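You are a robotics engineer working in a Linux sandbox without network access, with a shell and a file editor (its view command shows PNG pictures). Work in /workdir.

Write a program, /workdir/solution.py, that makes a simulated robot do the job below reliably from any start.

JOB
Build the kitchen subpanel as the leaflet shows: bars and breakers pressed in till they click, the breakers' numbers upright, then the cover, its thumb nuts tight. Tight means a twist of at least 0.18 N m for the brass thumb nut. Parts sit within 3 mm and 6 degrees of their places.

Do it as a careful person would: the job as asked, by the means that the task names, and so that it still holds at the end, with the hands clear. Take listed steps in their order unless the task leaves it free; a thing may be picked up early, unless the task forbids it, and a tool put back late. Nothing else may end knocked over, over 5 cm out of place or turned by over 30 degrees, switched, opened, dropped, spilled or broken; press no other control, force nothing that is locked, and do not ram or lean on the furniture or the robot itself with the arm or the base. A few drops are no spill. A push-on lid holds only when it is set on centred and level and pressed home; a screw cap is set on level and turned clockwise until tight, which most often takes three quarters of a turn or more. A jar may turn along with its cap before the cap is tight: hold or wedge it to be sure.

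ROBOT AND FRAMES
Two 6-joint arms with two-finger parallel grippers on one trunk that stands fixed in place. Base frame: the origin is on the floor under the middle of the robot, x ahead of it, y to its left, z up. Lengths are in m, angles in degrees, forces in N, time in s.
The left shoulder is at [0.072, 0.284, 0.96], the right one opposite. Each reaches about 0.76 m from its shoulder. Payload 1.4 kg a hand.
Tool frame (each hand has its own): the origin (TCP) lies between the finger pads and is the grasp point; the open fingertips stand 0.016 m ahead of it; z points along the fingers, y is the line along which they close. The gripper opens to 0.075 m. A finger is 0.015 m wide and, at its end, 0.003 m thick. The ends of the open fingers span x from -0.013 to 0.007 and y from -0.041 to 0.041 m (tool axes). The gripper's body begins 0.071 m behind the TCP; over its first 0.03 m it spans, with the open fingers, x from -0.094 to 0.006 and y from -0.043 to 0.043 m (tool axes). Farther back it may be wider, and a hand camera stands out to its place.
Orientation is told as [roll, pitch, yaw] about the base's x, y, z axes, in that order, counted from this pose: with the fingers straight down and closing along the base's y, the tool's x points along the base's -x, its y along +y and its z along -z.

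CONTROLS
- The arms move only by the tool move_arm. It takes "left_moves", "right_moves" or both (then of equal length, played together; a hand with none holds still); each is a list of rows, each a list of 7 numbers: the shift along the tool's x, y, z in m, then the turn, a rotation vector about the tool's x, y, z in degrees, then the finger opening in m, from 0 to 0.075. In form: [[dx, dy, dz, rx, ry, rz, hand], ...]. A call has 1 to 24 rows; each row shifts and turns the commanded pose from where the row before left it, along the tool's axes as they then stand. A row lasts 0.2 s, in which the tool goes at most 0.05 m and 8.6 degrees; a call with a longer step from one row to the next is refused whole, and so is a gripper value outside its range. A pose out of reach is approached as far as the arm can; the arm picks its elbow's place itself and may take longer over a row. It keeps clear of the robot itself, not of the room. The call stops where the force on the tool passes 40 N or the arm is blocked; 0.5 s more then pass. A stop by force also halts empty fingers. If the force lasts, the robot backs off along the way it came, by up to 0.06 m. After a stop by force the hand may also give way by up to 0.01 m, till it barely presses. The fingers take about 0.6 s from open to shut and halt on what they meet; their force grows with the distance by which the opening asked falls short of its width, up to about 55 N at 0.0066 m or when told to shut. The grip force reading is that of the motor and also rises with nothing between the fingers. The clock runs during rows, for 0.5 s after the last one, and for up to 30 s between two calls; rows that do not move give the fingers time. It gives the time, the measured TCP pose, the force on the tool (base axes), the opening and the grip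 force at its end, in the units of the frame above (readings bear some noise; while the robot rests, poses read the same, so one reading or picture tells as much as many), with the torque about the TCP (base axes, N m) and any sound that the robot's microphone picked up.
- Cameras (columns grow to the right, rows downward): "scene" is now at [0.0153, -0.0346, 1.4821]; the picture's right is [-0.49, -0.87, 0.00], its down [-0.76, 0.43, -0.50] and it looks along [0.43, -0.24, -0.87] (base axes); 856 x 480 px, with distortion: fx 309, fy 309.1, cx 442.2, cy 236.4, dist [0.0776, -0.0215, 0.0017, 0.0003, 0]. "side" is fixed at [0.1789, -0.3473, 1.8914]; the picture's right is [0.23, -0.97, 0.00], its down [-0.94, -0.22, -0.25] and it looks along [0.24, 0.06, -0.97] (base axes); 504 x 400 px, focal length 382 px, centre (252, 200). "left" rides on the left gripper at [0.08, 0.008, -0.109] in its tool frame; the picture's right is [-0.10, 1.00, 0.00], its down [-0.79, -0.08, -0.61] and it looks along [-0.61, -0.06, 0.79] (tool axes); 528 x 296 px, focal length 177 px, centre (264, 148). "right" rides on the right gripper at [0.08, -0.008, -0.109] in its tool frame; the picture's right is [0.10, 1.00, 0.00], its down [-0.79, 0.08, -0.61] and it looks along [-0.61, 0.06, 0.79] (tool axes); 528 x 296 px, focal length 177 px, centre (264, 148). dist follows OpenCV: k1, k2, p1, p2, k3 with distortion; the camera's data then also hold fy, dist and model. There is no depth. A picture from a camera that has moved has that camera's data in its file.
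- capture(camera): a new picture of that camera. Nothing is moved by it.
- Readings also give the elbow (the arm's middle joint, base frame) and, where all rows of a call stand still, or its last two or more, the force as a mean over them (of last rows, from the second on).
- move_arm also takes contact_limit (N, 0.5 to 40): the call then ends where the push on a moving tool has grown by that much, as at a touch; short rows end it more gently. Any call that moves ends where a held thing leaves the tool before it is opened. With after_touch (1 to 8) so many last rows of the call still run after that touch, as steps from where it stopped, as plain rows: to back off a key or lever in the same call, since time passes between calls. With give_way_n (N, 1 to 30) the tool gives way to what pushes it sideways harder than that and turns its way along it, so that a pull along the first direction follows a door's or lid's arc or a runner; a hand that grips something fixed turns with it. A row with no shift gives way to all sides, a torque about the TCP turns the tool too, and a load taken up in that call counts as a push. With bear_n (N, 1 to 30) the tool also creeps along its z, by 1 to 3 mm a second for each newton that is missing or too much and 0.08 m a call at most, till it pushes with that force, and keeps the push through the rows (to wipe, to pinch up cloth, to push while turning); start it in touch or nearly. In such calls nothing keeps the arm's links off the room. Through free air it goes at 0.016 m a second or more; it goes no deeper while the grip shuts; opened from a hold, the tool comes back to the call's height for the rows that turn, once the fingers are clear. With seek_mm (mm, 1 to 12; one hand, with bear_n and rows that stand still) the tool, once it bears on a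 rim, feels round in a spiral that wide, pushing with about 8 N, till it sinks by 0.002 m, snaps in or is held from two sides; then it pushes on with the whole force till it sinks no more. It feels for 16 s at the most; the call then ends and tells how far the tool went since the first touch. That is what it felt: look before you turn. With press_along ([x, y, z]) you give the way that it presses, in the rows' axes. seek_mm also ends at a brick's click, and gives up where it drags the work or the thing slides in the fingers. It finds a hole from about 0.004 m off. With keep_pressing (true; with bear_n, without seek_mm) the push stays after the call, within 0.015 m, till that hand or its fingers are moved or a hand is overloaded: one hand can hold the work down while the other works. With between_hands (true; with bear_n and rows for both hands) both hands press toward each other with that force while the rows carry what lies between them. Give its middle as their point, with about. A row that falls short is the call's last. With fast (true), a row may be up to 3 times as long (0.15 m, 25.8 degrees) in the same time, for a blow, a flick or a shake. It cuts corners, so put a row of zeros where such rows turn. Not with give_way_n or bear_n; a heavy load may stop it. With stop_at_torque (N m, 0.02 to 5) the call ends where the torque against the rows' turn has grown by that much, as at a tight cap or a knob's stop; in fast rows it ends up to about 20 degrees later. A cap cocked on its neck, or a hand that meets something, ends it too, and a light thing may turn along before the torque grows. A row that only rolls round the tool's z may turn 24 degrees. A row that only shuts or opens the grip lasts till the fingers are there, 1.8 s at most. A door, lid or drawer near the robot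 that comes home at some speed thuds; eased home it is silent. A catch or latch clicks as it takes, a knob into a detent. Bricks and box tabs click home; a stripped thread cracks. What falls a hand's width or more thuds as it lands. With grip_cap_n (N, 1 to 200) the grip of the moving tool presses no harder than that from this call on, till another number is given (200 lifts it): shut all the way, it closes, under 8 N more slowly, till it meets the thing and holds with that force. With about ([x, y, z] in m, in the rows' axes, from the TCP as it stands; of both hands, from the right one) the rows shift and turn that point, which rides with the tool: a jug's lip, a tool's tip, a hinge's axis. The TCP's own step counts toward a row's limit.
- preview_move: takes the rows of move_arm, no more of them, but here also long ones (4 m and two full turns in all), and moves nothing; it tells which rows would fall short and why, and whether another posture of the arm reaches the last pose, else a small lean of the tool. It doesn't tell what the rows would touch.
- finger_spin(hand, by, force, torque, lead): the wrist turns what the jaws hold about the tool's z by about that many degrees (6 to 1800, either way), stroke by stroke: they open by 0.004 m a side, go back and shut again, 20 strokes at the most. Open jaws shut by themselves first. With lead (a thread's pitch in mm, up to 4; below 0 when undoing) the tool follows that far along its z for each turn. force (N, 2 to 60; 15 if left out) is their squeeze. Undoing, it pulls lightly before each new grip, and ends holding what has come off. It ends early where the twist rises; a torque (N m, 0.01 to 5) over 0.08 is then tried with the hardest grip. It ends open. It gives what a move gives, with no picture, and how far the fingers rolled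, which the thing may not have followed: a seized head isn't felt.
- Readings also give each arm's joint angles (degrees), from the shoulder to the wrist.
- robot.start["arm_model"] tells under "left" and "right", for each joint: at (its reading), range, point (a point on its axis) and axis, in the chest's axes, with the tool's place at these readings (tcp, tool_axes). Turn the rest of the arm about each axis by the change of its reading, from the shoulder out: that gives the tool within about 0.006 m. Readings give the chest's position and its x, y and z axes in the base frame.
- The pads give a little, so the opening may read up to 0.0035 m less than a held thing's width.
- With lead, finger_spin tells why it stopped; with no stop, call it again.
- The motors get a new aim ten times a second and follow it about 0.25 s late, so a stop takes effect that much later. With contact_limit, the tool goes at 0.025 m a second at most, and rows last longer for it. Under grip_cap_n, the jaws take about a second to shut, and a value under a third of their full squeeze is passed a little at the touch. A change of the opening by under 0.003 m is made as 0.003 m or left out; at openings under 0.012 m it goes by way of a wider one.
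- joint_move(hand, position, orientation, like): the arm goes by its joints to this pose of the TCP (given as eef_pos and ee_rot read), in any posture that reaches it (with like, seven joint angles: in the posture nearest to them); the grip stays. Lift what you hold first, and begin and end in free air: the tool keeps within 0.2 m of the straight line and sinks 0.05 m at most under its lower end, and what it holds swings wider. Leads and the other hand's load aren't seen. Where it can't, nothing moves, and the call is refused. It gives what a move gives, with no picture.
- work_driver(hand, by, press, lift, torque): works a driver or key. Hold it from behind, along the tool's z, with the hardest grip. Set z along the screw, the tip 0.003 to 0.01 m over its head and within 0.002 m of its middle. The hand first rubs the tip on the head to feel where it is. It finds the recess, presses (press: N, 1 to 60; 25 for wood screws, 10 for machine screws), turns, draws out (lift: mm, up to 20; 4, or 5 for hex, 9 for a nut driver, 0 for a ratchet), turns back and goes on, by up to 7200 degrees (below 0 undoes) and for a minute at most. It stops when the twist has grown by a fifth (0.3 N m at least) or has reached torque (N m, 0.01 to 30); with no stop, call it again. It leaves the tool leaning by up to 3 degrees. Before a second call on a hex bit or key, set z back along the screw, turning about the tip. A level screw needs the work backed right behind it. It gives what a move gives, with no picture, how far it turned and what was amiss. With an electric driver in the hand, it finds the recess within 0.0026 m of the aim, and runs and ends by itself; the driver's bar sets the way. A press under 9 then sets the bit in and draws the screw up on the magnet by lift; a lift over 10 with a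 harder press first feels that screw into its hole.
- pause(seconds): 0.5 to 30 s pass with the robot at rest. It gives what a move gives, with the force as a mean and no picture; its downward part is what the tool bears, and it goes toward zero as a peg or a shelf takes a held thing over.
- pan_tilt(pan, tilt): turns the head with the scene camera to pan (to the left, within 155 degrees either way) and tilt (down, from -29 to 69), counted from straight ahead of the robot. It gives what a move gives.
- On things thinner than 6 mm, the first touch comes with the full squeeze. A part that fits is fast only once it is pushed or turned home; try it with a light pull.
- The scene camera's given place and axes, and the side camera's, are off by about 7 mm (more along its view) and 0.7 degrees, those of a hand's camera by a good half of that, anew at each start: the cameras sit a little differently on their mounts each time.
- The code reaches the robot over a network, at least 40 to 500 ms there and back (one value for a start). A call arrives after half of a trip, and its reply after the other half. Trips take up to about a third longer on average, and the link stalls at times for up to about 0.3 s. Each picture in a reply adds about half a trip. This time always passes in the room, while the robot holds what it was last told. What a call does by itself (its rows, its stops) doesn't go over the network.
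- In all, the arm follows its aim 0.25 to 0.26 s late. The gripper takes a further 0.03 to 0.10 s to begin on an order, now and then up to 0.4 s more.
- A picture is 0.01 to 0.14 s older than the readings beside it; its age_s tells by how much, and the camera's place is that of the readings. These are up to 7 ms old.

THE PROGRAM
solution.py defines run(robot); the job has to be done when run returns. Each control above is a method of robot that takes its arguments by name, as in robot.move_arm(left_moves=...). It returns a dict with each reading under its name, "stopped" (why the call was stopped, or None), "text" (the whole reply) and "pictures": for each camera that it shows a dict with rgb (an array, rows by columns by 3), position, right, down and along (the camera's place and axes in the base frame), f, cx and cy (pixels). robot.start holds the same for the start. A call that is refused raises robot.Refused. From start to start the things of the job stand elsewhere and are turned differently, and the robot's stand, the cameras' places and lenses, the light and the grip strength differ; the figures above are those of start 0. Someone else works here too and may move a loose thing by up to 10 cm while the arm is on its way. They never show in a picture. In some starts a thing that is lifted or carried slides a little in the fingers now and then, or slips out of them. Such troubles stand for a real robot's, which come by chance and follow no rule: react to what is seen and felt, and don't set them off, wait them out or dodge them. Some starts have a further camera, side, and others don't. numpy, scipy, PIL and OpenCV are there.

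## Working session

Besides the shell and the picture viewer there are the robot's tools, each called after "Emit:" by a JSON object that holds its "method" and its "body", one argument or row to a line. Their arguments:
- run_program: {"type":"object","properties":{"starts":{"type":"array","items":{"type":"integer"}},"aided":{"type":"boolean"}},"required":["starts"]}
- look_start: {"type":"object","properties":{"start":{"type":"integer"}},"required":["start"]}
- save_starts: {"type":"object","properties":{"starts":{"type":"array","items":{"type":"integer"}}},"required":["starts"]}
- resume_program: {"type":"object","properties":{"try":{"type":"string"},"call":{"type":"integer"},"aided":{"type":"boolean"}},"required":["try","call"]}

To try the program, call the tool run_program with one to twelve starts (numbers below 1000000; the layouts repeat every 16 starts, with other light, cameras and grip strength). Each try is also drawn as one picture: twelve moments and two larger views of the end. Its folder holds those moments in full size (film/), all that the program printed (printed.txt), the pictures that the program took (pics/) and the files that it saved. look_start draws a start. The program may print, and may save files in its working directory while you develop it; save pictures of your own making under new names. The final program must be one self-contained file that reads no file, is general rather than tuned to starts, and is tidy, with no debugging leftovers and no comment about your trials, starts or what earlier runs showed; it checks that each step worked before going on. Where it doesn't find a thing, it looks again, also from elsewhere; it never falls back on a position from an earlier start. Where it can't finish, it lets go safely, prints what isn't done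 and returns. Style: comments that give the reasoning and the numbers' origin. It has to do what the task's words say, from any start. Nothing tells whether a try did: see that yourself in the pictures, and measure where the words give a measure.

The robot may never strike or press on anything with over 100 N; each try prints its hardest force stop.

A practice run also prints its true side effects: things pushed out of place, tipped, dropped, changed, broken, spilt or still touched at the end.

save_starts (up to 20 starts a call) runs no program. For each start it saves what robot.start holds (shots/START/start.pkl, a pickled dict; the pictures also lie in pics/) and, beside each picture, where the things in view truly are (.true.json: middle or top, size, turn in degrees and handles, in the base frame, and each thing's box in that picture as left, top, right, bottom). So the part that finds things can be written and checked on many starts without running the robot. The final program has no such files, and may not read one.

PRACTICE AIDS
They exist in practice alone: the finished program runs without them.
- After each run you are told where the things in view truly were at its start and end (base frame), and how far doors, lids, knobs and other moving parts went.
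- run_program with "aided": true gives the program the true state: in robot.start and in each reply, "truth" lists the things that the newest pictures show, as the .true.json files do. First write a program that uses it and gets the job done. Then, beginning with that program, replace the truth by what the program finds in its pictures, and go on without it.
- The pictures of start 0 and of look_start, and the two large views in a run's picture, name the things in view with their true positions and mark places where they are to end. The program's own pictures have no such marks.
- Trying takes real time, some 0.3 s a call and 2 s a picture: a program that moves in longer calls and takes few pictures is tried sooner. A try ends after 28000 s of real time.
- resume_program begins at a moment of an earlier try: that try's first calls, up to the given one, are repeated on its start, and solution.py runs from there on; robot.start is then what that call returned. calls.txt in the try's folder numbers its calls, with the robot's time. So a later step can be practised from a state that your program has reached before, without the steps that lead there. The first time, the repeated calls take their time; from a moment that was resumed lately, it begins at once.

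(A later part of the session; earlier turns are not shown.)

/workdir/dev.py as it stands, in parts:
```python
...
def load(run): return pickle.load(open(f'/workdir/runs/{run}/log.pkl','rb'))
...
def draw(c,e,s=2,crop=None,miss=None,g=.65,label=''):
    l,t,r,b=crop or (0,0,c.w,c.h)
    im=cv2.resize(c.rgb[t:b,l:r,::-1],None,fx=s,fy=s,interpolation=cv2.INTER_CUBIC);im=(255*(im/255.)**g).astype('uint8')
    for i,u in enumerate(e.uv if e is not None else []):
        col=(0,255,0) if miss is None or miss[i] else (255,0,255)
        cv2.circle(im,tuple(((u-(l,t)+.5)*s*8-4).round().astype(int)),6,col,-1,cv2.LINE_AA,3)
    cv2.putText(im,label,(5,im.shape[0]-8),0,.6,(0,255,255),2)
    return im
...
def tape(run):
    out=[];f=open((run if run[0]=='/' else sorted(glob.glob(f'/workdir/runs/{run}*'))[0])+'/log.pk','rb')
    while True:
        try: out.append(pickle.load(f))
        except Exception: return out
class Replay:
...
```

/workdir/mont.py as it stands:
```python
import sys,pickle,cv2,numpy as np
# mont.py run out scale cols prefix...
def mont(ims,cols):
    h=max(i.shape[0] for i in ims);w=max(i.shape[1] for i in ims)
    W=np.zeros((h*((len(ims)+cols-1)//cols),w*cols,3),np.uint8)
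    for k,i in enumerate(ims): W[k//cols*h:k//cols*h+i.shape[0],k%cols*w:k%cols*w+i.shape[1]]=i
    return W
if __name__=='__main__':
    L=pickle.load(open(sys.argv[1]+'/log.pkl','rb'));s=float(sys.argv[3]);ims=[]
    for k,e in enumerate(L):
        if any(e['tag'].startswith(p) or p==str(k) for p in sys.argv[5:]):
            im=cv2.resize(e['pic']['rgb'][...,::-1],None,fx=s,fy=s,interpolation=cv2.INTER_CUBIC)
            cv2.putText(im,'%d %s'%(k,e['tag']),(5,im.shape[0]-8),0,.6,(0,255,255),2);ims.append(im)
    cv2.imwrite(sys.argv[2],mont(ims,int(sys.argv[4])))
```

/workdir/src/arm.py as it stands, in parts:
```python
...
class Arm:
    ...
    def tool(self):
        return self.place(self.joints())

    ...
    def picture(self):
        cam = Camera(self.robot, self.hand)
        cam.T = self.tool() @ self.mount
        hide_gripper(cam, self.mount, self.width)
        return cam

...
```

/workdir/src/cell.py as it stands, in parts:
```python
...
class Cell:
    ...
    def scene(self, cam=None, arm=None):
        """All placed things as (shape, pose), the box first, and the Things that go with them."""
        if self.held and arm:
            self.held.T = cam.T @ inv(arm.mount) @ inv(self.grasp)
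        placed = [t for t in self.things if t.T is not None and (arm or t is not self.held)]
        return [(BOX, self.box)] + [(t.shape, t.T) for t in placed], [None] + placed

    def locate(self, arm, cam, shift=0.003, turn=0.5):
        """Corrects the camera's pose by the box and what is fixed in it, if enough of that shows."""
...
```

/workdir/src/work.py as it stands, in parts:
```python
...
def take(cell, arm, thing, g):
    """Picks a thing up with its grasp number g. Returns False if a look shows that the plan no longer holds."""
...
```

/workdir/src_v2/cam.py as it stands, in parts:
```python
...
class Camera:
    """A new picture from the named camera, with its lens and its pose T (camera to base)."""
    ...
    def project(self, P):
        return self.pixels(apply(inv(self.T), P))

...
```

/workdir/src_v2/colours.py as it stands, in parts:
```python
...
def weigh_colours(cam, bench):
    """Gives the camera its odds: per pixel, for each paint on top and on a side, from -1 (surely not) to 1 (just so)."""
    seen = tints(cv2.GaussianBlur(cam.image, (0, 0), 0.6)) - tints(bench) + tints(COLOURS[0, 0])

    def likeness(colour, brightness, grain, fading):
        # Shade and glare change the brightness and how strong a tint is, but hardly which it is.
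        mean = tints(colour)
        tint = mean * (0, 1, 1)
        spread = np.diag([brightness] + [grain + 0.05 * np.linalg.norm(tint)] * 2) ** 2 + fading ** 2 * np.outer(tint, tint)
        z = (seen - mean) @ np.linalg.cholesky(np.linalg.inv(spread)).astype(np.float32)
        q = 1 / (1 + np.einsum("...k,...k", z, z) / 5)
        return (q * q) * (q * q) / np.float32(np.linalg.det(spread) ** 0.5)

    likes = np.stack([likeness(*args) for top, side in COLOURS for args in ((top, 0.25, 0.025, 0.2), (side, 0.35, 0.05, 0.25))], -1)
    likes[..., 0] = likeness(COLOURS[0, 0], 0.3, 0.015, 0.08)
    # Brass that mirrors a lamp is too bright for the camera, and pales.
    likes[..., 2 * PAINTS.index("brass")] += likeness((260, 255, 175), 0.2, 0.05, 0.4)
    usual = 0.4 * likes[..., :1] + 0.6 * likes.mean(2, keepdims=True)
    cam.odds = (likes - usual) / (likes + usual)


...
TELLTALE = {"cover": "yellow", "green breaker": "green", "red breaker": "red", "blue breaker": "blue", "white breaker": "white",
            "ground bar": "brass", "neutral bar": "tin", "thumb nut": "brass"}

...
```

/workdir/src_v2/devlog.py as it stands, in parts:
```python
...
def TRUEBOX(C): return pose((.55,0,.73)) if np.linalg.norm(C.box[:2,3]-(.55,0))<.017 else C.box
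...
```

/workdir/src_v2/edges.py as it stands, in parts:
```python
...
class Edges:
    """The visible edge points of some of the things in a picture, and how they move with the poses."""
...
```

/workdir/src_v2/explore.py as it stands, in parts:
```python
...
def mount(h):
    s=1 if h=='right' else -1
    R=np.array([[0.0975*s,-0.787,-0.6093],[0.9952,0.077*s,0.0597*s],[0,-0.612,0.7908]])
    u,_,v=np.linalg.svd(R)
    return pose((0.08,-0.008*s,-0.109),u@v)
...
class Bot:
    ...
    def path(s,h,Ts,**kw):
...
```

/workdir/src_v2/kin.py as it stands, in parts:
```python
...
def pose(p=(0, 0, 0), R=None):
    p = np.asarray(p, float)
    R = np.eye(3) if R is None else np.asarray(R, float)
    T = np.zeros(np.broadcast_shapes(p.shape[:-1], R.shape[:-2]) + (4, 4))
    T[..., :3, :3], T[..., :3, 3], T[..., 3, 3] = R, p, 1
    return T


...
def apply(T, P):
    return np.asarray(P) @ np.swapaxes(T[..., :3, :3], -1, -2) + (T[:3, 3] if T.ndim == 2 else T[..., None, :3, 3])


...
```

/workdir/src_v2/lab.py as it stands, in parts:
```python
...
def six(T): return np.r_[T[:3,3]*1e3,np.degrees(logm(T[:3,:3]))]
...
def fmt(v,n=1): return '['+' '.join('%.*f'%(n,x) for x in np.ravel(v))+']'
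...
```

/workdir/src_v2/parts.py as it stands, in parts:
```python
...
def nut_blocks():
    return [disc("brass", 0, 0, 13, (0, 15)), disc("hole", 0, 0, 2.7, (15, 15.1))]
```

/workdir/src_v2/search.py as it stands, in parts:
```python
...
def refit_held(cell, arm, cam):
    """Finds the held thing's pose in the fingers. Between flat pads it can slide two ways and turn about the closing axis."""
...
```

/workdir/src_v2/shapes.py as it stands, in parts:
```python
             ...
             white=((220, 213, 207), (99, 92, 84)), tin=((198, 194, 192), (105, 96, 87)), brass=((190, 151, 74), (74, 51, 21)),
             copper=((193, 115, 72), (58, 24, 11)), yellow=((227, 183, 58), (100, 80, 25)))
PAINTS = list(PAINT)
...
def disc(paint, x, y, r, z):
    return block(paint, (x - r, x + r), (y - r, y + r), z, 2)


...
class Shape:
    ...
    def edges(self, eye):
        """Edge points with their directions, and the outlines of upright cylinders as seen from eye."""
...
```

```bash
cd /workdir; grep -vE 'examine|close|carry to' runs/030*/notes.txt | cut -c1-700
```

```text
67 t142 plan thumb nut 1.5 U[376 -16]-ly0/0-U
67 t142 saved thumb nut
77 t163 plan thumb nut 1.5 U[378 -12]-ly0/0-U
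77 t163 saved thumb nut
85 t179 gripped [0.3 -1.2 1.1 -0.2 0.1 -0.4] w 24.4 of 26.0, open 46 [0 0 20]
88 t182 watch [5.0 -3.7 20.5 -1.5 -2.6 0.5] held 0.31 [1.4 0.0 1.0 -0.0 0.2 -0.0]  1267 0.39 T[2.4 3.5 0.9]
93 t187 watch [-1.3 -3.2 -1.2 2.0 -2.9 0.3] held 0.40 [5.8 0.2 6.0 0.0 -2.0 -0.0] slid 1217 0.61 T[5.3 7.7 -0.4]
98 t192 watch [-2.1 0.1 -4.1 0.3 -1.7 0.2] held 0.33 [-0.1 0.1 -0.0 0.0 -0.2 -0.0]  1199 0.60 T[5.1 7.1 -0.6]
103 t198 watch [-1.0 0.7 -4.2 0.0 -1.7 -0.7] held 0.31 [-0.1 0.1 -0.1 0.0 0.0 -0.0]  1215 0.59 T[5.1 7.4 0.6]
108 t203 watch [-1.6 0.9 -4.9 -0.4 -1.4 -0.4] held 0.33 [-0.1 0.1 -0.1 0.0 -0.2 -0.0]  1211 0.61 T[4.6 7.1 0.2]
113 t208 watch [-2.6 -1.7 -11.6 9.7 -7.1 -0.2] held 0.33 [6.3 -0.0 -4.7 0.0 -11.7 0.0] slid 1214 0.59 T[6.3 11.1 7.1]
113 t208 saved over
115 t211 down [-0.3 -2.9 -0.5 9.2 -8.0 -0.3] [-2.3 -2.0 -4.2 9.5 -7.4 -0.3] [-2.8 -1.6 -4.0 9.5 -7.4 -0.1]
116 t211 watch [-2.7 -1.5 -7.0 9.0 -7.0 -0.2] held 0.40 [-0.3 0.1 -0.0 0.0 0.5 -0.0]  1159 0.61 T[6.6 10.6 7.6]
117 t211 {'centre': [0.471, 0.14, 0.816], 'yaw': 80.0, 'tilt': 2}
119 t213 watch [2.6 9.2 -10.9 14.8 -7.1 0.7] held 0.17 [-2.3 -0.1 -0.2 0.0 -16.1 -0.0] slid 1265 0.40 T[4.2 4.7 4.7]
120 t213 {'centre': [0.474, 0.144, 0.809], 'yaw': 81.0, 'tilt': 14}
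121 t215 saved on
123 t233 90 t: 232.7 left_eef_pos: [0.4753, 0.1423, 0.8129] left_ee_rot: ... _mean force: [0.15, -0.04, 0.08] right_torque: [0.03, 0.02, 0.02] right_gripper_width: 0.0751 right_gripper_force: 0.1 right_joint angles: [-66.1, -10.1, 0.0, 100.9, 81.7, 88.1, 1.2] right_elbow: [0.049, -0.276, 1.2201] chest position: [0.0001, -0.0002, 0.9599] chest axes: [[1.0, 0.0, 0.0], [0.0, 1.0, 0.0], [0.0, 0.0, 1.0]] head pan, tilt: [-16.8, 52.0] fingers rolled: 0.0 strokes: 0 stopped: the grip shut on nothing {'centre': [0.469, 0.169, 0.737], 'yaw': -116.0, 'tilt': 180} [4.1 0.1 -15.1 -6.7 -15.9 -17.3]
125 t264 180 t: 264.4 left_eef_pos: [0.4726, 0.1379, 0.811] left_ee_rot:  ... rce: [0.0, -1.0, 0.7] right_torque: [0.03, 0.04, 0.06] right_gripper_width: 0.0751 right_gripper_force: 0.1 right_joint angles: [-66.1, -10.1, 0.0, 100.9, 81.7, 88.1, 1.2] right_elbow: [0.049, -0.276, 1.2201] chest position: [0.0001, -0.0002, 0.9599] chest axes: [[1.0, 0.0, 0.0], [0.0, 1.0, 0.0], [0.0, 0.0, 1.0]] head pan, tilt: [-16.8, 52.0] fingers rolled: 3.0 strokes: 3 stopped: the arm has no room for the strokes {'centre': [0.469, 0.169, 0.737], 'yaw': -116.0, 'tilt': 180} [0.5 0.8 -17.1 -6.1 -16.1 -18.1]
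127 t286 360 t: 286.3 left_eef_pos: [0.471, 0.1362, 0.8107] left_ee_rot:  ... rce: [0.2, -0.8, 0.8] right_torque: [0.02, 0.02, 0.02] right_gripper_width: 0.0751 right_gripper_force: 0.0 right_joint angles: [-66.1, -10.1, 0.0, 100.9, 81.7, 88.1, 1.2] right_elbow: [0.049, -0.276, 1.2201] chest position: [0.0001, -0.0002, 0.9599] chest axes: [[1.0, 0.0, 0.0], [0.0, 1.0, 0.0], [0.0, 0.0, 1.0]] head pan, tilt: [-16.8, 52.0] fingers rolled: 3.0 strokes: 3 stopped: the arm has no room for the strokes {'centre': [0.469, 0.169, 0.737], 'yaw': -116.0, 'tilt': 180} [-1.8 1.5 -17.6 -5.7 -16.3 -18.2]
129 t307 720 t: 307.2 left_eef_pos: [0.4702, 0.1355, 0.8107] left_ee_rot: ... rce: [0.5, 0.0, 0.7] right_torque: [-0.02, 0.0, -0.02] right_gripper_width: 0.0751 right_gripper_force: 0.1 right_joint angles: [-66.1, -10.1, 0.0, 100.9, 81.7, 88.1, 1.2] right_elbow: [0.049, -0.276, 1.2201] chest position: [0.0001, -0.0002, 0.9599] chest axes: [[1.0, 0.0, 0.0], [0.0, 1.0, 0.0], [0.0, 0.0, 1.0]] head pan, tilt: [-16.8, 52.0] fingers rolled: 3.0 strokes: 3 stopped: the arm has no room for the strokes {'centre': [0.469, 0.169, 0.737], 'yaw': -116.0, 'tilt': 180} [-2.6 1.9 -17.7 -5.7 -17.1 -19.0]
131 t328 720 t: 328.1 left_eef_pos: [0.4698, 0.135, 0.8106] left_ee_rot:  ... rce: [0.4, -0.2, 0.0] right_torque: [0.01, 0.01, 0.01] right_gripper_width: 0.0751 right_gripper_force: 0.1 right_joint angles: [-66.1, -10.1, 0.0, 100.9, 81.7, 88.1, 1.2] right_elbow: [0.049, -0.276, 1.2201] chest position: [0.0001, -0.0002, 0.9599] chest axes: [[1.0, 0.0, 0.0], [0.0, 1.0, 0.0], [0.0, 0.0, 1.0]] head pan, tilt: [-16.8, 52.0] fingers rolled: 3.0 strokes: 3 stopped: the arm has no room for the strokes {'centre': [0.469, 0.169, 0.737], 'yaw': -116.0, 'tilt': 180} [-3.0 2.0 -17.8 -5.9 -17.9 -19.3]
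133 t349 1440 t: 349.0 left_eef_pos: [0.4687, 0.1341, 0.8106] left_ee_rot: ... ce: [0.1, -0.3, -0.1] right_torque: [0.0, 0.02, -0.01] right_gripper_width: 0.0751 right_gripper_force: 0.1 right_joint angles: [-66.1, -10.1, 0.0, 100.9, 81.7, 88.1, 1.2] right_elbow: [0.049, -0.276, 1.2201] chest position: [0.0001, -0.0002, 0.9599] chest axes: [[1.0, 0.0, 0.0], [0.0, 1.0, 0.0], [0.0, 0.0, 1.0]] head pan, tilt: [-16.8, 52.0] fingers rolled: 3.0 strokes: 3 stopped: the arm has no room for the strokes {'centre': [0.469, 0.169, 0.737], 'yaw': -116.0, 'tilt': 180} [-4.2 2.5 -17.8 -6.0 -18.5 -19.6]
135 t370 1440 t: 369.8 left_eef_pos: [0.4683, 0.1336, 0.8105] left_ee_rot: ... ce: [-1.0, 0.6, -0.6] right_torque: [0.01, -0.01, 0.0] right_gripper_width: 0.0751 right_gripper_force: 0.1 right_joint angles: [-66.1, -10.1, 0.0, 100.9, 81.7, 88.1, 1.2] right_elbow: [0.049, -0.276, 1.2201] chest position: [0.0001, -0.0002, 0.9599] chest axes: [[1.0, 0.0, 0.0], [0.0, 1.0, 0.0], [0.0, 0.0, 1.0]] head pan, tilt: [-16.8, 52.0] fingers rolled: 3.0 strokes: 3 stopped: the arm has no room for the strokes {'centre': [0.469, 0.169, 0.737], 'yaw': -116.0, 'tilt': 180} [-4.6 2.5 -17.9 -6.5 -19.4 -20.0]
135 t370 saved end
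```

```bash
cd /workdir && ls runs/030*/m; python - <<'E'
import cv2,glob,numpy as np
from mont import mont
import sys;sys.path.insert(0,'src')
import dev
T=dev.tape('030');ims=[]
for n in (80,88,93,103,113):
    f=glob.glob('runs/030*/m/%d.jpg'%n)
    if not f: continue
    a=cv2.imread(f[0])[160:400,380:680]
    e=[e for e in T if e['call']=='capture' and e['n']==n][0]
    b=cv2.resize(e['pic']['rgb'][80:200,190:340,::-1],None,fx=2,fy=2,interpolation=cv2.INTER_CUBIC)
    ims.append(np.vstack([a,b]))
cv2.imwrite('v/a.png',cv2.resize(np.hstack(ims),None,fx=1.25,fy=1.25,interpolation=cv2.INTER_CUBIC))
E
```

```text
103.jpg
108.jpg
113.jpg
116.jpg
119.jpg
70.jpg
81.jpg
88.jpg
93.jpg
98.jpg
```

View /workdir/v/a.png

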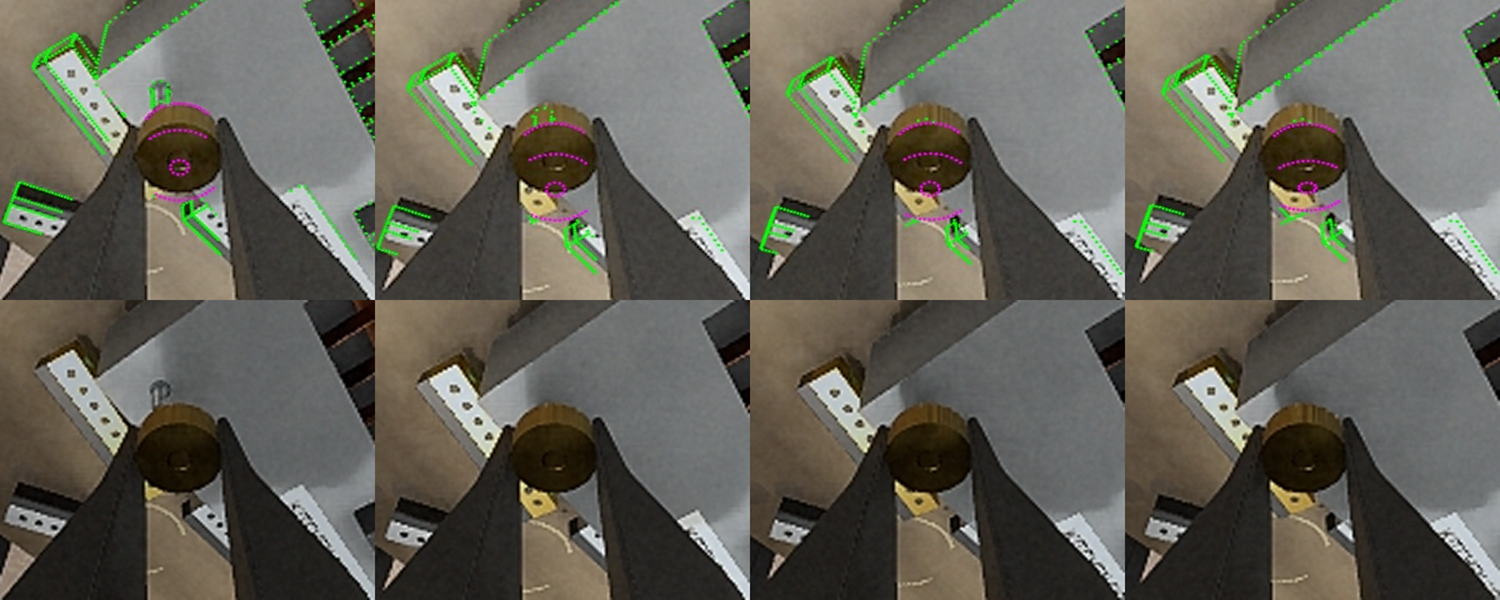

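```bash
cd /workdir && sed -n 1,76p src/edges.py; sed -n 60,126p src/shapes.py; cat src/cam.py
```

```text
from shapes import *


def sample(image, uv):
    """Bilinear samples of an image at pixel positions."""
    flat = np.asarray(uv, np.float32).reshape(-1, 2)
    padded = np.zeros(((len(flat) // 1024 + 1) * 1024, 2), np.float32)
    padded[:len(flat)] = flat
    out = cv2.remap(image, padded.reshape(-1, 1024, 2), None, cv2.INTER_LINEAR, borderMode=cv2.BORDER_REPLICATE)
    return out.reshape(len(padded), -1)[:len(flat)].reshape(uv.shape[:-1] + image.shape[2:])


class Edges:
    """The visible edge points of some of the things in a picture, and how they move with the poses."""

    def __init__(self, cam, things, tracked, bench):
        eye, found = cam.T[:3, 3], []
        for k in tracked:
            shape, T = things[k]
            P, D, owner = shape.edges(apply(inv(T), eye))
            found.append((P, apply(T, P), D @ T[:3, :3].T, np.full(len(P), k), owner))
        P, X, D, which, owner = (np.concatenate(v) for v in zip(*found))
        Q = apply(inv(cam.T), X)
        uv = cam.pixels(Q)
        t = cam.project(X + 0.001 * D) - uv
        length = np.linalg.norm(t, axis=1) + 1e-9
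        ok = (Q[:, 2] > 0.03) & (uv > 3).all(1) & (uv < (cam.w - 4, cam.h - 4)).all(1)
        ok &= length > 0.3 * 0.001 * cam.f[0] / np.maximum(Q[:, 2], 0.03)
        ok[ok] = sample(cam.hidden, uv[ok]) == 0
        rays = X[ok] - eye
        reach = np.linalg.norm(rays, axis=1)
        ok[ok] = cast(eye, rays / reach[:, None], things, bench)[0] > reach - 0.0008
        self.cam, self.things = cam, things
        self.P, self.Q, self.uv, self.which, self.owner = P[ok], Q[ok], uv[ok], which[ok], owner[ok]
        self.tangent = t[ok] / length[ok, None]
        self.normal = self.tangent[:, ::-1] * (-1, 1)
        self.count = len(self.uv)
        if self.count:
            sides, paints = [], []
            for s in (-0.6, 0.6):
                _, paint, up, _ = cast(eye, cam.rays(self.uv + s * self.normal), things, bench)
                sides.append(lit(paint, up)), paints.append(paint)
            self.paints, self.sides = np.array(paints).T, np.stack(sides, 1)
            # Light changes a face's brightness by a third or so, its hue hardly: trust the hue part of a contrast more.
            contrast = sides[1] - sides[0]
            grey = contrast.mean(1, keepdims=True)
            doubt = 0.3 * np.hypot(sides[0].mean(1), sides[1].mean(1))[:, None]
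            trust = grey ** 2 / (grey ** 2 + doubt ** 2)
            expected = 2.5 * (contrast - grey) + grey * trust
            size = np.linalg.norm(expected, axis=1, keepdims=True) + 1e-6
            self.expected, self.sure = expected / size, (size ** 2 / (size ** 2 + 15 ** 2))[:, 0]

    def slopes(self, moved):
        """Pixels across each edge per twist: six columns for the camera, then six for each moved thing."""
        g = np.stack([((self.cam.pixels(self.Q + 1e-5 * e) - self.uv) * self.normal).sum(1) / 1e-5 for e in np.eye(3)], 1)
        columns = [-g, -np.cross(self.Q, g)]
        for k in moved:
            h = g @ (self.cam.T[:3, :3].T @ self.things[k][1][:3, :3]) * (self.which == k)[:, None]
            columns += [h, np.cross(self.P, h)]
        return np.concatenate(columns, 1)

    def responses(self, reach):
        """How much the picture looks like each edge at half-pixel steps across it."""
        s = np.arange(-2 * reach - 2, 2 * reach + 3) / 2
        at = self.uv[:, None] + s[:, None] * self.normal[:, None]
        lines = [sample(self.cam.image, at + k * self.tangent[:, None]) for k in (-1.2, 0, 1.2)]
        profile = sum(lines) / 3
        g = (profile[:, 3:-1] - profile[:, 1:-3]) * 0.6 + (profile[:, 4:] - profile[:, :-4]) * 0.2
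        lengthwise = np.linalg.norm((lines[2] - lines[0])[:, 2:-2], axis=2) / 2.4
        g = 2 * g - g.mean(2, keepdims=True)
        size = np.linalg.norm(g, axis=2)
        signed = np.maximum((g * self.expected[:, None]).sum(2), 0)
        strength = self.sure[:, None] * signed + (1 - self.sure[:, None]) * 0.7 * size
        strength *= size ** 2 / (size ** 2 + 3 * lengthwise ** 2 + 1)
        outside = (at < 0).any(2) | (at > (self.cam.w - 1, self.cam.h - 1)).any(2) | (sample(self.cam.hidden, at) > 0)
        strength[outside[:, 2:-2]] = 0
        V = np.cross(D, U)
        q = np.array([self.paint_at(P + 4e-5 * (a * U + b * V)) for a, b in ((1, 1), (1, -1), (-1, -1), (-1, 1))])
        flat = ((q[0] == q[1]) & (q[2] == q[3])) | ((q[0] == q[3]) & (q[1] == q[2]))
        keep = ~flat & (q < 0).any(0)
        keep &= np.isin(np.arange(len(P)), np.unique(np.c_[P * 2000, np.abs(D) * 9].round(), axis=0, return_index=True)[1])
        self.points, self.tangents, self.owner = P[keep], D[keep], np.array(owner)[keep]

    def paint_at(self, P):
        out = np.full(len(P), -1)
        for lo, hi, paint, axis in zip(self.lo, self.hi, self.paint, self.axis):
            u = np.abs(2 * P - lo - hi) / (hi - lo)
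            inside = (u < 1).all(1)
            if axis >= 0:
                inside &= (u * u).sum(1) - u[:, axis] ** 2 < 1
            out[inside] = paint
        return out

    def edges(self, eye):
        """Edge points with their directions, and the outlines of upright cylinders as seen from eye."""
        P, D, owner = [self.points], [self.tangents], [self.owner]
        for n in np.nonzero((self.axis == 2) & (self.hi[:, 2] - self.lo[:, 2] > 0.004))[0]:
            lo, hi = self.lo[n], self.hi[n]
            mid, r = (lo + hi) / 2, (hi[0] - lo[0]) / 2
            d = eye[:2] - mid[:2]
            half = np.arccos(min(1.0, r / np.linalg.norm(d)))
            for a in np.arctan2(d[1], d[0]) + np.array([-half, half]):
                z = np.arange(lo[2] + 0.002, hi[2] - 0.001, 0.002)
                P.append(np.c_[np.tile(mid[:2] + r * np.array([np.cos(a), np.sin(a)]), (len(z), 1)), z])
                D.append(np.tile([0.0, 0, 1], (len(z), 1))), owner.append(np.full(len(z), n))
        return np.concatenate(P), np.concatenate(D), np.concatenate(owner)

    def cast(self, origin, rays):
        """Per ray: the distance to the first block, its paint and the normal there."""
        dist, paint, normal = np.full(len(rays), np.inf), np.full(len(rays), -1), np.zeros(rays.shape)
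        w = 1 / np.where(np.abs(rays) < 1e-9, 1e-9, rays)
        a, b = (self.low - origin) * w, (self.high - origin) * w
        near = np.nonzero(np.maximum(np.minimum(a, b).max(1), 0) < np.maximum(a, b).min(1))[0]
        if not len(near):
            return dist, paint, normal
        d, w = rays[near], w[near]
        a, b = (self.lo - origin)[:, None] * w, (self.hi - origin)[:, None] * w
        enter, leave = np.minimum(a, b), np.maximum(a, b)
        for n in np.nonzero(self.axis >= 0)[0]:
            ij = [k for k in range(3) if k != self.axis[n]]
            o, r = (origin - (self.lo[n] + self.hi[n]) / 2)[ij], (self.hi[n] - self.lo[n])[ij[0]] / 2
            A, B = (d[:, ij] ** 2).sum(1) + 1e-12, d[:, ij] @ o
            root = B * B - A * (o @ o - r * r)
            s = np.where(root > 0, np.sqrt(np.abs(root)), -1.0)
            enter[n][:, ij], leave[n][:, ij] = ((-B - s) / A)[:, None], ((-B + s) / A)[:, None]
        t = np.maximum(np.maximum(enter[..., 0], enter[..., 1]), enter[..., 2])
        t[(t > np.minimum(np.minimum(leave[..., 0], leave[..., 1]), leave[..., 2])) | (t < 0)] = np.inf
        first, rows = t.argmin(0), np.arange(len(near))
        face = enter[first, rows].argmax(1)
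        dist[near], paint[near] = t[first, rows], self.paint[first]
        normal[near, face] = -np.sign(d[rows, face])
        return dist, paint, normal


def cast(origin, rays, things, bench):
    """Casts rays into (shape, pose) pairs on the bench: distance, paint, upward part of the normal, index of the thing."""
    dist = np.where(rays[:, 2] < 0, (bench - 0.002 - origin[2]) / np.minimum(rays[:, 2], -1e-9), 9.0)
    paint, up, which = np.zeros(len(rays), int), np.ones(len(rays)), np.full(len(rays), -1)
    for k, (shape, T) in enumerate(things):
        t, p, n = shape.cast((origin - T[:3, 3]) @ T[:3, :3], rays @ T[:3, :3])
        hit = t < dist
        dist[hit], paint[hit], up[hit], which[hit] = t[hit], p[hit], n[hit] @ T[2, :3], k
    return dist, paint, up, which
from kin import *


class Camera:
    """A new picture from the named camera, with its lens and its pose T (camera to base)."""

    def __init__(self, robot, name):
        picture = robot.capture(camera=name)["pictures"][name]
        self.name, self.rgb = name, picture["rgb"]
        u, _, v = np.linalg.svd(np.c_[picture["right"], picture["down"], picture["along"]])
        self.T = pose(picture["position"], u @ v)
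        self.f = np.array([picture["f"], picture.get("fy", picture["f"])], float)
        self.c = np.array([picture["cx"], picture["cy"]], float) - 0.5
        self.dist = np.array(picture.get("dist", np.zeros(5)), float)
        self.h, self.w = self.rgb.shape[:2]
        self.image = self.rgb.astype(np.float32)
        self.hidden, self.bench = np.zeros((self.h, self.w), np.float32), None

    def pixels(self, Q):
        """Pixels of points given in the camera's own frame."""
        z = np.maximum(Q[..., 2], 1e-3)
        x, y = Q[..., 0] / z, Q[..., 1] / z
        if self.dist.any():
            k1, k2, p1, p2, k3 = self.dist.tolist()
            r2 = np.minimum(x * x + y * y, 3.5)
            g = 1 + r2 * (k1 + r2 * (k2 + r2 * k3))
            x, y = x * g + 2 * p1 * x * y + p2 * (r2 + 2 * x * x), y * g + 2 * p2 * x * y + p1 * (r2 + 2 * y * y)
        return np.stack([x * float(self.f[0]) + float(self.c[0]), y * float(self.f[1]) + float(self.c[1])], -1)

    def project(self, P):
        return self.pixels(apply(inv(self.T), P))

    def rays(self, uv):
        """Directions in the base frame through pixels."""
        uv = np.asarray(uv, float)
        xy = (uv - self.c) / self.f
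        if self.dist.any():
            xy = cv2.undistortPoints(xy.reshape(-1, 1, 2), np.eye(3), self.dist).reshape(uv.shape)
        return np.concatenate([xy, np.ones(uv.shape[:-1] + (1,))], -1) @ self.T[:3, :3].T

    def on_plane(self, uv, z):
        d = self.rays(uv)
        return self.T[:3, 3] + d * ((z - self.T[2, 3]) / np.minimum(d[..., 2], -1e-3))[..., None]
```

```bash
cd /workdir && python - <<'E'
p='src/shapes.py';s=open(p).read()
s=s.replace("yellow=((227, 183, 58), (100, 80, 25)))","yellow=((227, 183, 58), (100, 80, 25)), nut=((190, 151, 74), (74, 51, 21)))")
open(p,'w').write(s)
p='src/parts.py';s=open(p).read()
s=s.replace('disc("brass", 0, 0, 13, (0, 15)), disc("hole", 0, 0, 2.7, (15, 15.1))','disc("nut", 0, 0, 13, (0, 15)), disc("hole", 0, 0, 2.7, (15, 15.1))')
open(p,'w').write(s)
p='src/colours.py';s=open(p).read()
s=s.replace('''0.2, 0.05, 0.4)
''','''0.2, 0.05, 0.4)
    # A nut's polished top is as often dark as its side is bright.
    likes[..., -2:] = 0.75 * likes[..., 2 * PAINTS.index("brass"):][..., :2].sum(2, keepdims=True)
''').replace('"thumb nut": "brass"','"thumb nut": "nut"')
open(p,'w').write(s)
p='src/edges.py';s=open(p).read()
s=s.replace('''15 ** 2))[:, 0]
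''','''15 ** 2))[:, 0]
            self.sure[(self.paints == PAINTS.index("nut")).any(1)] = 0
''')
open(p,'w').write(s)
E
cat > t1.py <<'E'
import sys;sys.path[:0]=['/workdir/src','/workdir']
import dev,pickle
from work import *
from mont import mont
T=dev.tape('030');C=pickle.load(open('runs/030_start1/c/113.cell','rb'));arm=C.arms[0];th=C.held
G=th.kind.tools[np.argmin(np.linalg.norm(th.kind.tools-C.grasp,axis=(1,2))+9*(1+th.kind.tools[:,2,2]))]
ims=[]
for n in (88,93,98,103,108,113):
    e=[e for e in T if e['call']=='capture' and e['n']==n][0]
    arm.robot=dev.Replay(e);arm.take(e['last']);arm.fix=np.eye(4);cam=arm.picture()
    C.anchor=G@pose((.0003,0,.0011));sh=refit_held(C,arm,cam);C.locate(arm,cam)
    P=arm.tool()@inv(C.grasp);t=min([t for t in e['truth'] if 'nut' in t['name']],key=lambda t:np.linalg.norm(np.array(t['centre'])-P[:3,3]))
    print(n,'%.2f'%sh,fmt(six(inv(G)@C.grasp)),fmt((np.array(t['centre'])-apply(TRUEBOX(C)@inv(C.box)@P,th.kind.middle))*1e3),fmt(C.last_held[0],2),C.last_locate[0],'%.2f'%C.last_locate[1])
    sh,_=C.scene(cam,arm);ed=Edges(cam,[(th.shape,th.T)],[0],.73)
    ims.append(dev.draw(cam,ed,6,(235,95,290,150)))
cv2.imwrite('v/a.png',mont(ims,6))
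E
python t1.py; cat tdet.py | head -30
```

```text
88 0.84 [2.0 0.4 -8.4 -0.1 14.5 -0.1] [4.7 7.8 13.3] [1.91 2.08 1.37 1.94] 1259 0.55
93 0.82 [2.0 0.4 -8.0 -0.1 14.1 -0.1] [5.3 8.4 14.3] [1.94 2.14 1.17 1.61] 1206 0.62
98 0.79 [2.0 0.4 -8.2 -0.1 14.3 -0.1] [5.8 7.7 11.7] [1.93 2.16 1.20 2.11] 1203 0.51
103 0.79 [2.0 0.4 -8.0 -0.1 14.1 -0.0] [6.1 7.6 12.2] [1.93 2.17 1.23 2.07] 1225 0.37
108 0.82 [1.9 0.4 -7.9 -0.1 14.1 -0.1] [5.2 7.5 11.8] [1.96 2.20 1.15 2.10] 1218 0.52
113 0.81 [1.8 0.4 -7.7 -0.1 14.0 -0.0] [5.0 7.4 11.9] [1.94 2.19 1.18 2.10] 1219 0.55
import sys,time,os;os.environ['OPENBLAS_NUM_THREADS']='1';sys.path[:0]=['/workdir/src']
import dev,pickle
from lab import *
cv2.setNumThreads(1)
STOCK=['cover','green breaker']+['red breaker']*3+['blue breaker']*3+['white breaker']*2+['ground bar']+['neutral bar']*2+['thumb nut']*4
def restof(t): return int(np.argmax(t.kind.rests[:,2,:3]@t.T[2,:3]))
for s in map(int,sys.argv[1:]):
    C=pickle.load(open(f'data/{s}.cell','rb'));t0=time.time()
    for c in C.cams: c.image=c.rgb.astype(np.float32)
    C.things=[Thing(n) for n in STOCK]
    for t in C.things: t.T=detect(C,C.cams,t)
    tr=[u for u in C.truth];rows=[]
    for t in C.things:
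        if t.T is None: rows.append((t,None,None));continue
        m=apply(t.T,t.kind.middle);c=[u for u in tr if t.name in u['name']]
        u=min(c,key=lambda u:np.hypot(*(m-u['centre'])[:2]));rows.append((t,u,m-u['centre']))
    off=np.median([r[2] for r in rows if r[1]],0);off[2]=0;out=[]
    for t,u,d in rows:
        if u is None: out.append(t.name+' MISSING');continue
        d=(d-off)*1e3;ax=t.T[:3,0 if 'breaker' in t.name else 1];dy=(np.degrees(np.arctan2(ax[1],ax[0]))-u['yaw']+45)%90-45
        bad=np.hypot(*d[:2])>8 or abs(d[2])>2.5 or (abs(dy)>8 and 'nut' not in t.name) or t.dev[1][0]<.35
        if bad: out.append('%s r%d d%s y%.0f ag %.2f'%(t.name,restof(t),fmt(d,0),dy,t.dev[1][0]))
    print(s,'%.1fs'%(time.time()-t0),'minag %.2f'%min(t.dev[1][0] for t in C.things if t.T is not None),out,flush=True)
    for c in C.cams:
        for k in('image','odds','free','bench'): c.__dict__.pop(k,None)
    pickle.dump(C,open(f'data/{s}.det','wb'))
```

View /workdir/v/a.png

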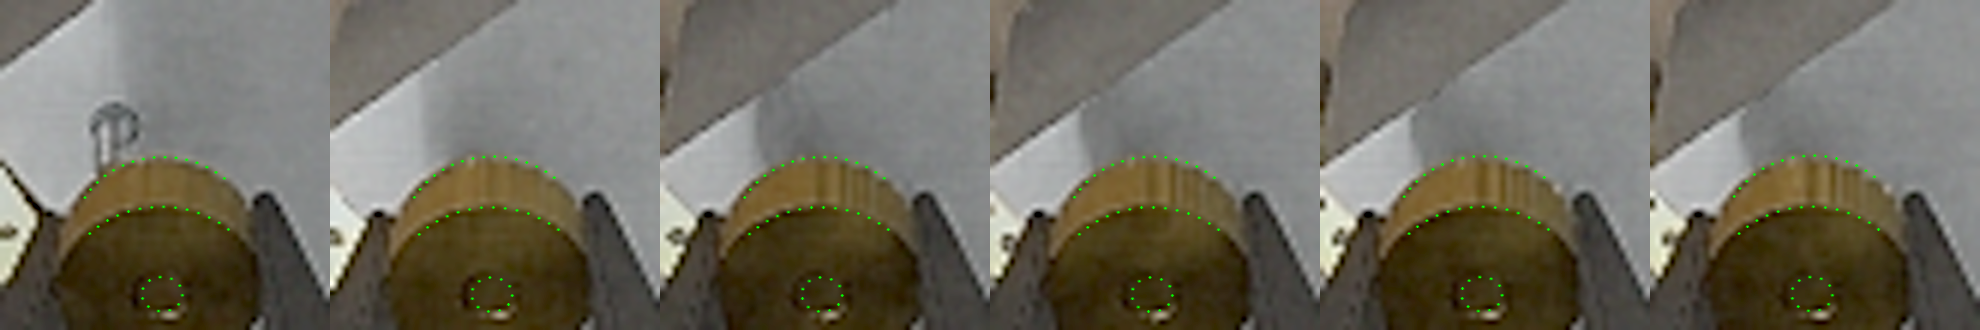

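```bash
cd /workdir && cat > t2.py <<'E'
import sys;sys.path[:0]=['/workdir/src','/workdir']
import dev,pickle
from work import *
from mont import mont
T=dev.tape('030');C=pickle.load(open('runs/030_start1/c/113.cell','rb'));arm=C.arms[0];th=C.held
ims=[]
for n in (81,88,93,98,103):
    e=[e for e in T if e['call']=='capture' and e['n']==n][0]
    arm.robot=dev.Replay(e);arm.take(e['last']);arm.fix=np.eye(4);cam=arm.picture()
    C.locate(arm,cam);tool=TRUEBOX(C)@inv(C.box)@arm.tool()
    t=min([t for t in e['truth'] if 'nut' in t['name']],key=lambda t:np.linalg.norm(np.array(t['centre'])-tool[:3,3]))
    print(n,fmt(apply(inv(tool),t['centre'])*1e3),fmt(tool[2,:3],3),{k:t[k] for k in t if k!='name'} if n<90 else '')
print(fmt(six(inv(mount('left'))@arm.mount)))
E
python t2.py
```

```text
81 [-4.0 2.4 65.8] [-0.001 0.004 -1.000] {'centre': [0.379, -0.026, 0.738], 'size': [0.026, 0.026, 0.015], 'yaw': 85.0, 'tilt': 0, 'foot_top_z': [0.73, 0.745]}
88 [1.4 0.8 6.6] [0.016 0.075 -0.997] {'centre': [0.475, 0.132, 0.837], 'size': [0.026, 0.026, 0.015], 'yaw': 81.0, 'tilt': 3, 'foot_top_z': [0.829, 0.846]}
93 [2.6 0.6 5.3] [0.024 0.046 -0.999] 
98 [1.8 0.8 6.5] [-0.019 0.037 -0.999] 
103 [1.9 0.5 5.7] [-0.018 0.037 -0.999] 
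[1.6 -1.7 8.0 0.0 0.0 0.0]
```

```bash
cd /workdir && cat > t2.py <<'E'
import sys;sys.path[:0]=['/workdir/src','/workdir']
import dev,pickle
from work import *
from mont import mont
out=[]
for run in ('027_start12','030_start1','029_start14'):
  for e in dev.tape(run):
    if e['call']!='capture' or e['cam']=='scene' or not e['truth']: continue
    cam=Camera(dev.Replay(e),e['cam'])
    for t in e['truth']:
        if 'nut' in t['name']:
            d=np.array(t['centre'])-cam.T[:3,3];uv=cam.project(np.array(t['centre']));D=np.linalg.norm(d)
            if D<.2 and 40<uv[0]<490 and 30<uv[1]<130 and (d@cam.T[:3,2])>0 and t['centre'][2]<.74:
                u,v=uv.astype(int);out.append((-d[2]/D,cv2.resize(cam.rgb[max(v-30,0):v+30,u-30:u+30,::-1],(300,300),interpolation=cv2.INTER_CUBIC)))
out.sort(key=lambda o:o[0]);print(len(out),[round(o[0],2) for o in out[:12]])
cv2.imwrite('v/a.png',mont([(255*(o[1]/255.)**.7).astype('uint8') for o in out[:12]],6))
E
python t2.py
```

```text
6 [np.float64(-0.06), np.float64(-0.05), np.float64(-0.03), np.float64(-0.03), np.float64(0.38), np.float64(0.89)]
```

View /workdir/v/a.png

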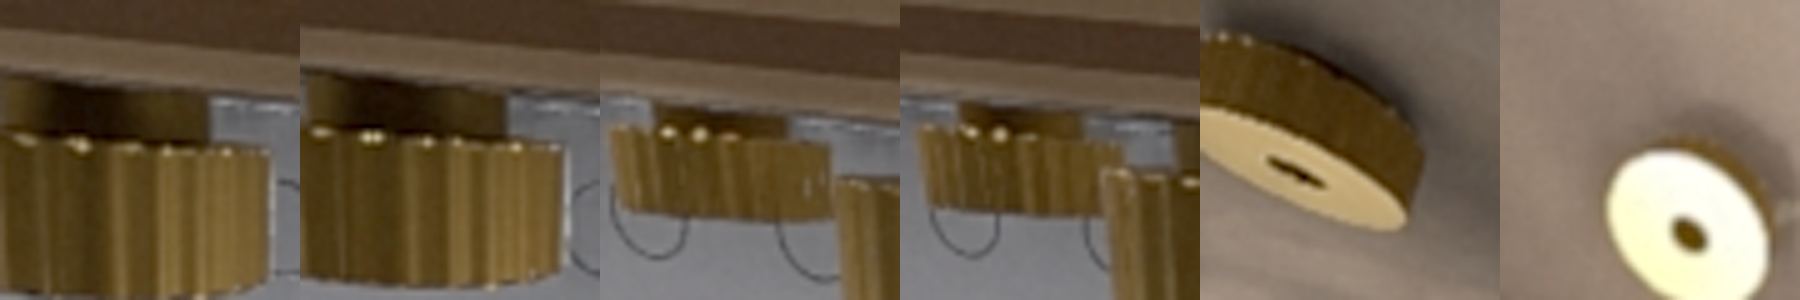

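```bash
cd /workdir && sed -i 's/return \[disc("nut", 0, 0, 13, (0, 15)),/return [disc("nut", 0, 0, 8, (0, 4.5)), disc("nut", 0, 0, 13, (4.5, 15)),/' src/parts.py && python t1.py && python - <<'E'
import sys;sys.path[:0]=['/workdir/src','/workdir']
import dev,pickle
from work import *
T=dev.tape('030');C=pickle.load(open('runs/030_start1/c/113.cell','rb'));arm=C.arms[0]
for e in T:
    if e['call']=='move_arm' and 80<e['n']<88: print(e['n'],e['r']['left_eef_pos'],e['r']['left_gripper_width'],e['r']['left_ft_force'])
E
grep -E 'close|examine' runs/030*/notes.txt
```

```text
88 0.83 [-0.9 -0.0 1.1 -0.0 6.3 0.0] [1.5 1.8 4.9] [2.43 2.32 2.12 1.96] 1257 0.55
93 0.81 [-0.9 -0.0 1.1 -0.0 6.2 0.0] [1.9 2.9 6.4] [2.49 2.38 2.18 2.15] 1206 0.62
98 0.78 [-0.9 0.0 1.1 0.0 6.1 -0.0] [2.1 1.9 4.1] [2.49 2.38 2.21 1.95] 1202 0.54
103 0.73 [-0.8 -0.0 1.1 0.0 5.6 0.0] [2.0 2.2 5.2] [2.42 2.33 2.38 1.91] 1224 0.55
108 0.81 [-1.0 -0.0 1.1 -0.0 6.4 0.0] [1.3 2.3 5.6] [2.48 2.35 2.39 1.87] 1218 0.60
113 0.80 [-1.0 0.0 1.1 -0.0 6.4 0.0] [1.5 1.7 4.2] [2.48 2.38 2.23 1.89] 1220 0.51
82 [0.3842, -0.017, 0.8072] 0.0458 [-0.4, 0.8, 1.3]
83 [0.3825, -0.024, 0.773] 0.0458 [-2.5, 3.7, 1.5]
84 [0.3805, -0.0239, 0.7509] 0.0458 [0.7, 0.7, 1.9]
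85 [0.3807, -0.0235, 0.7506] 0.0244 [-2.0, 3.3, 2.0]
86 [0.38, -0.023, 0.7776] 0.0244 [0.3, 0.7, -3.4]
87 [0.4768, 0.135, 0.8472] 0.0244 [-3.7, 2.0, 0.5]
70 t148 examine thumb nut [0.41] [572] [0.31] 0 [-4 1 0 0 0 -0]
70 t148 examine thumb nut [0.41 -1.28] [572] [0.31 0.08] 0 [-4 1 0 0 0 -0]
81 t172 examine thumb nut [0.59 0.60 0.61 0.60] [607] [0.55 0.55 0.54 0.56] 3 [-8 2 0 -0 -0 -175]
81 t172 close  363 0.38 [-1.1 -0.2 -0.8] [0.0 0.2 -0.4]
```

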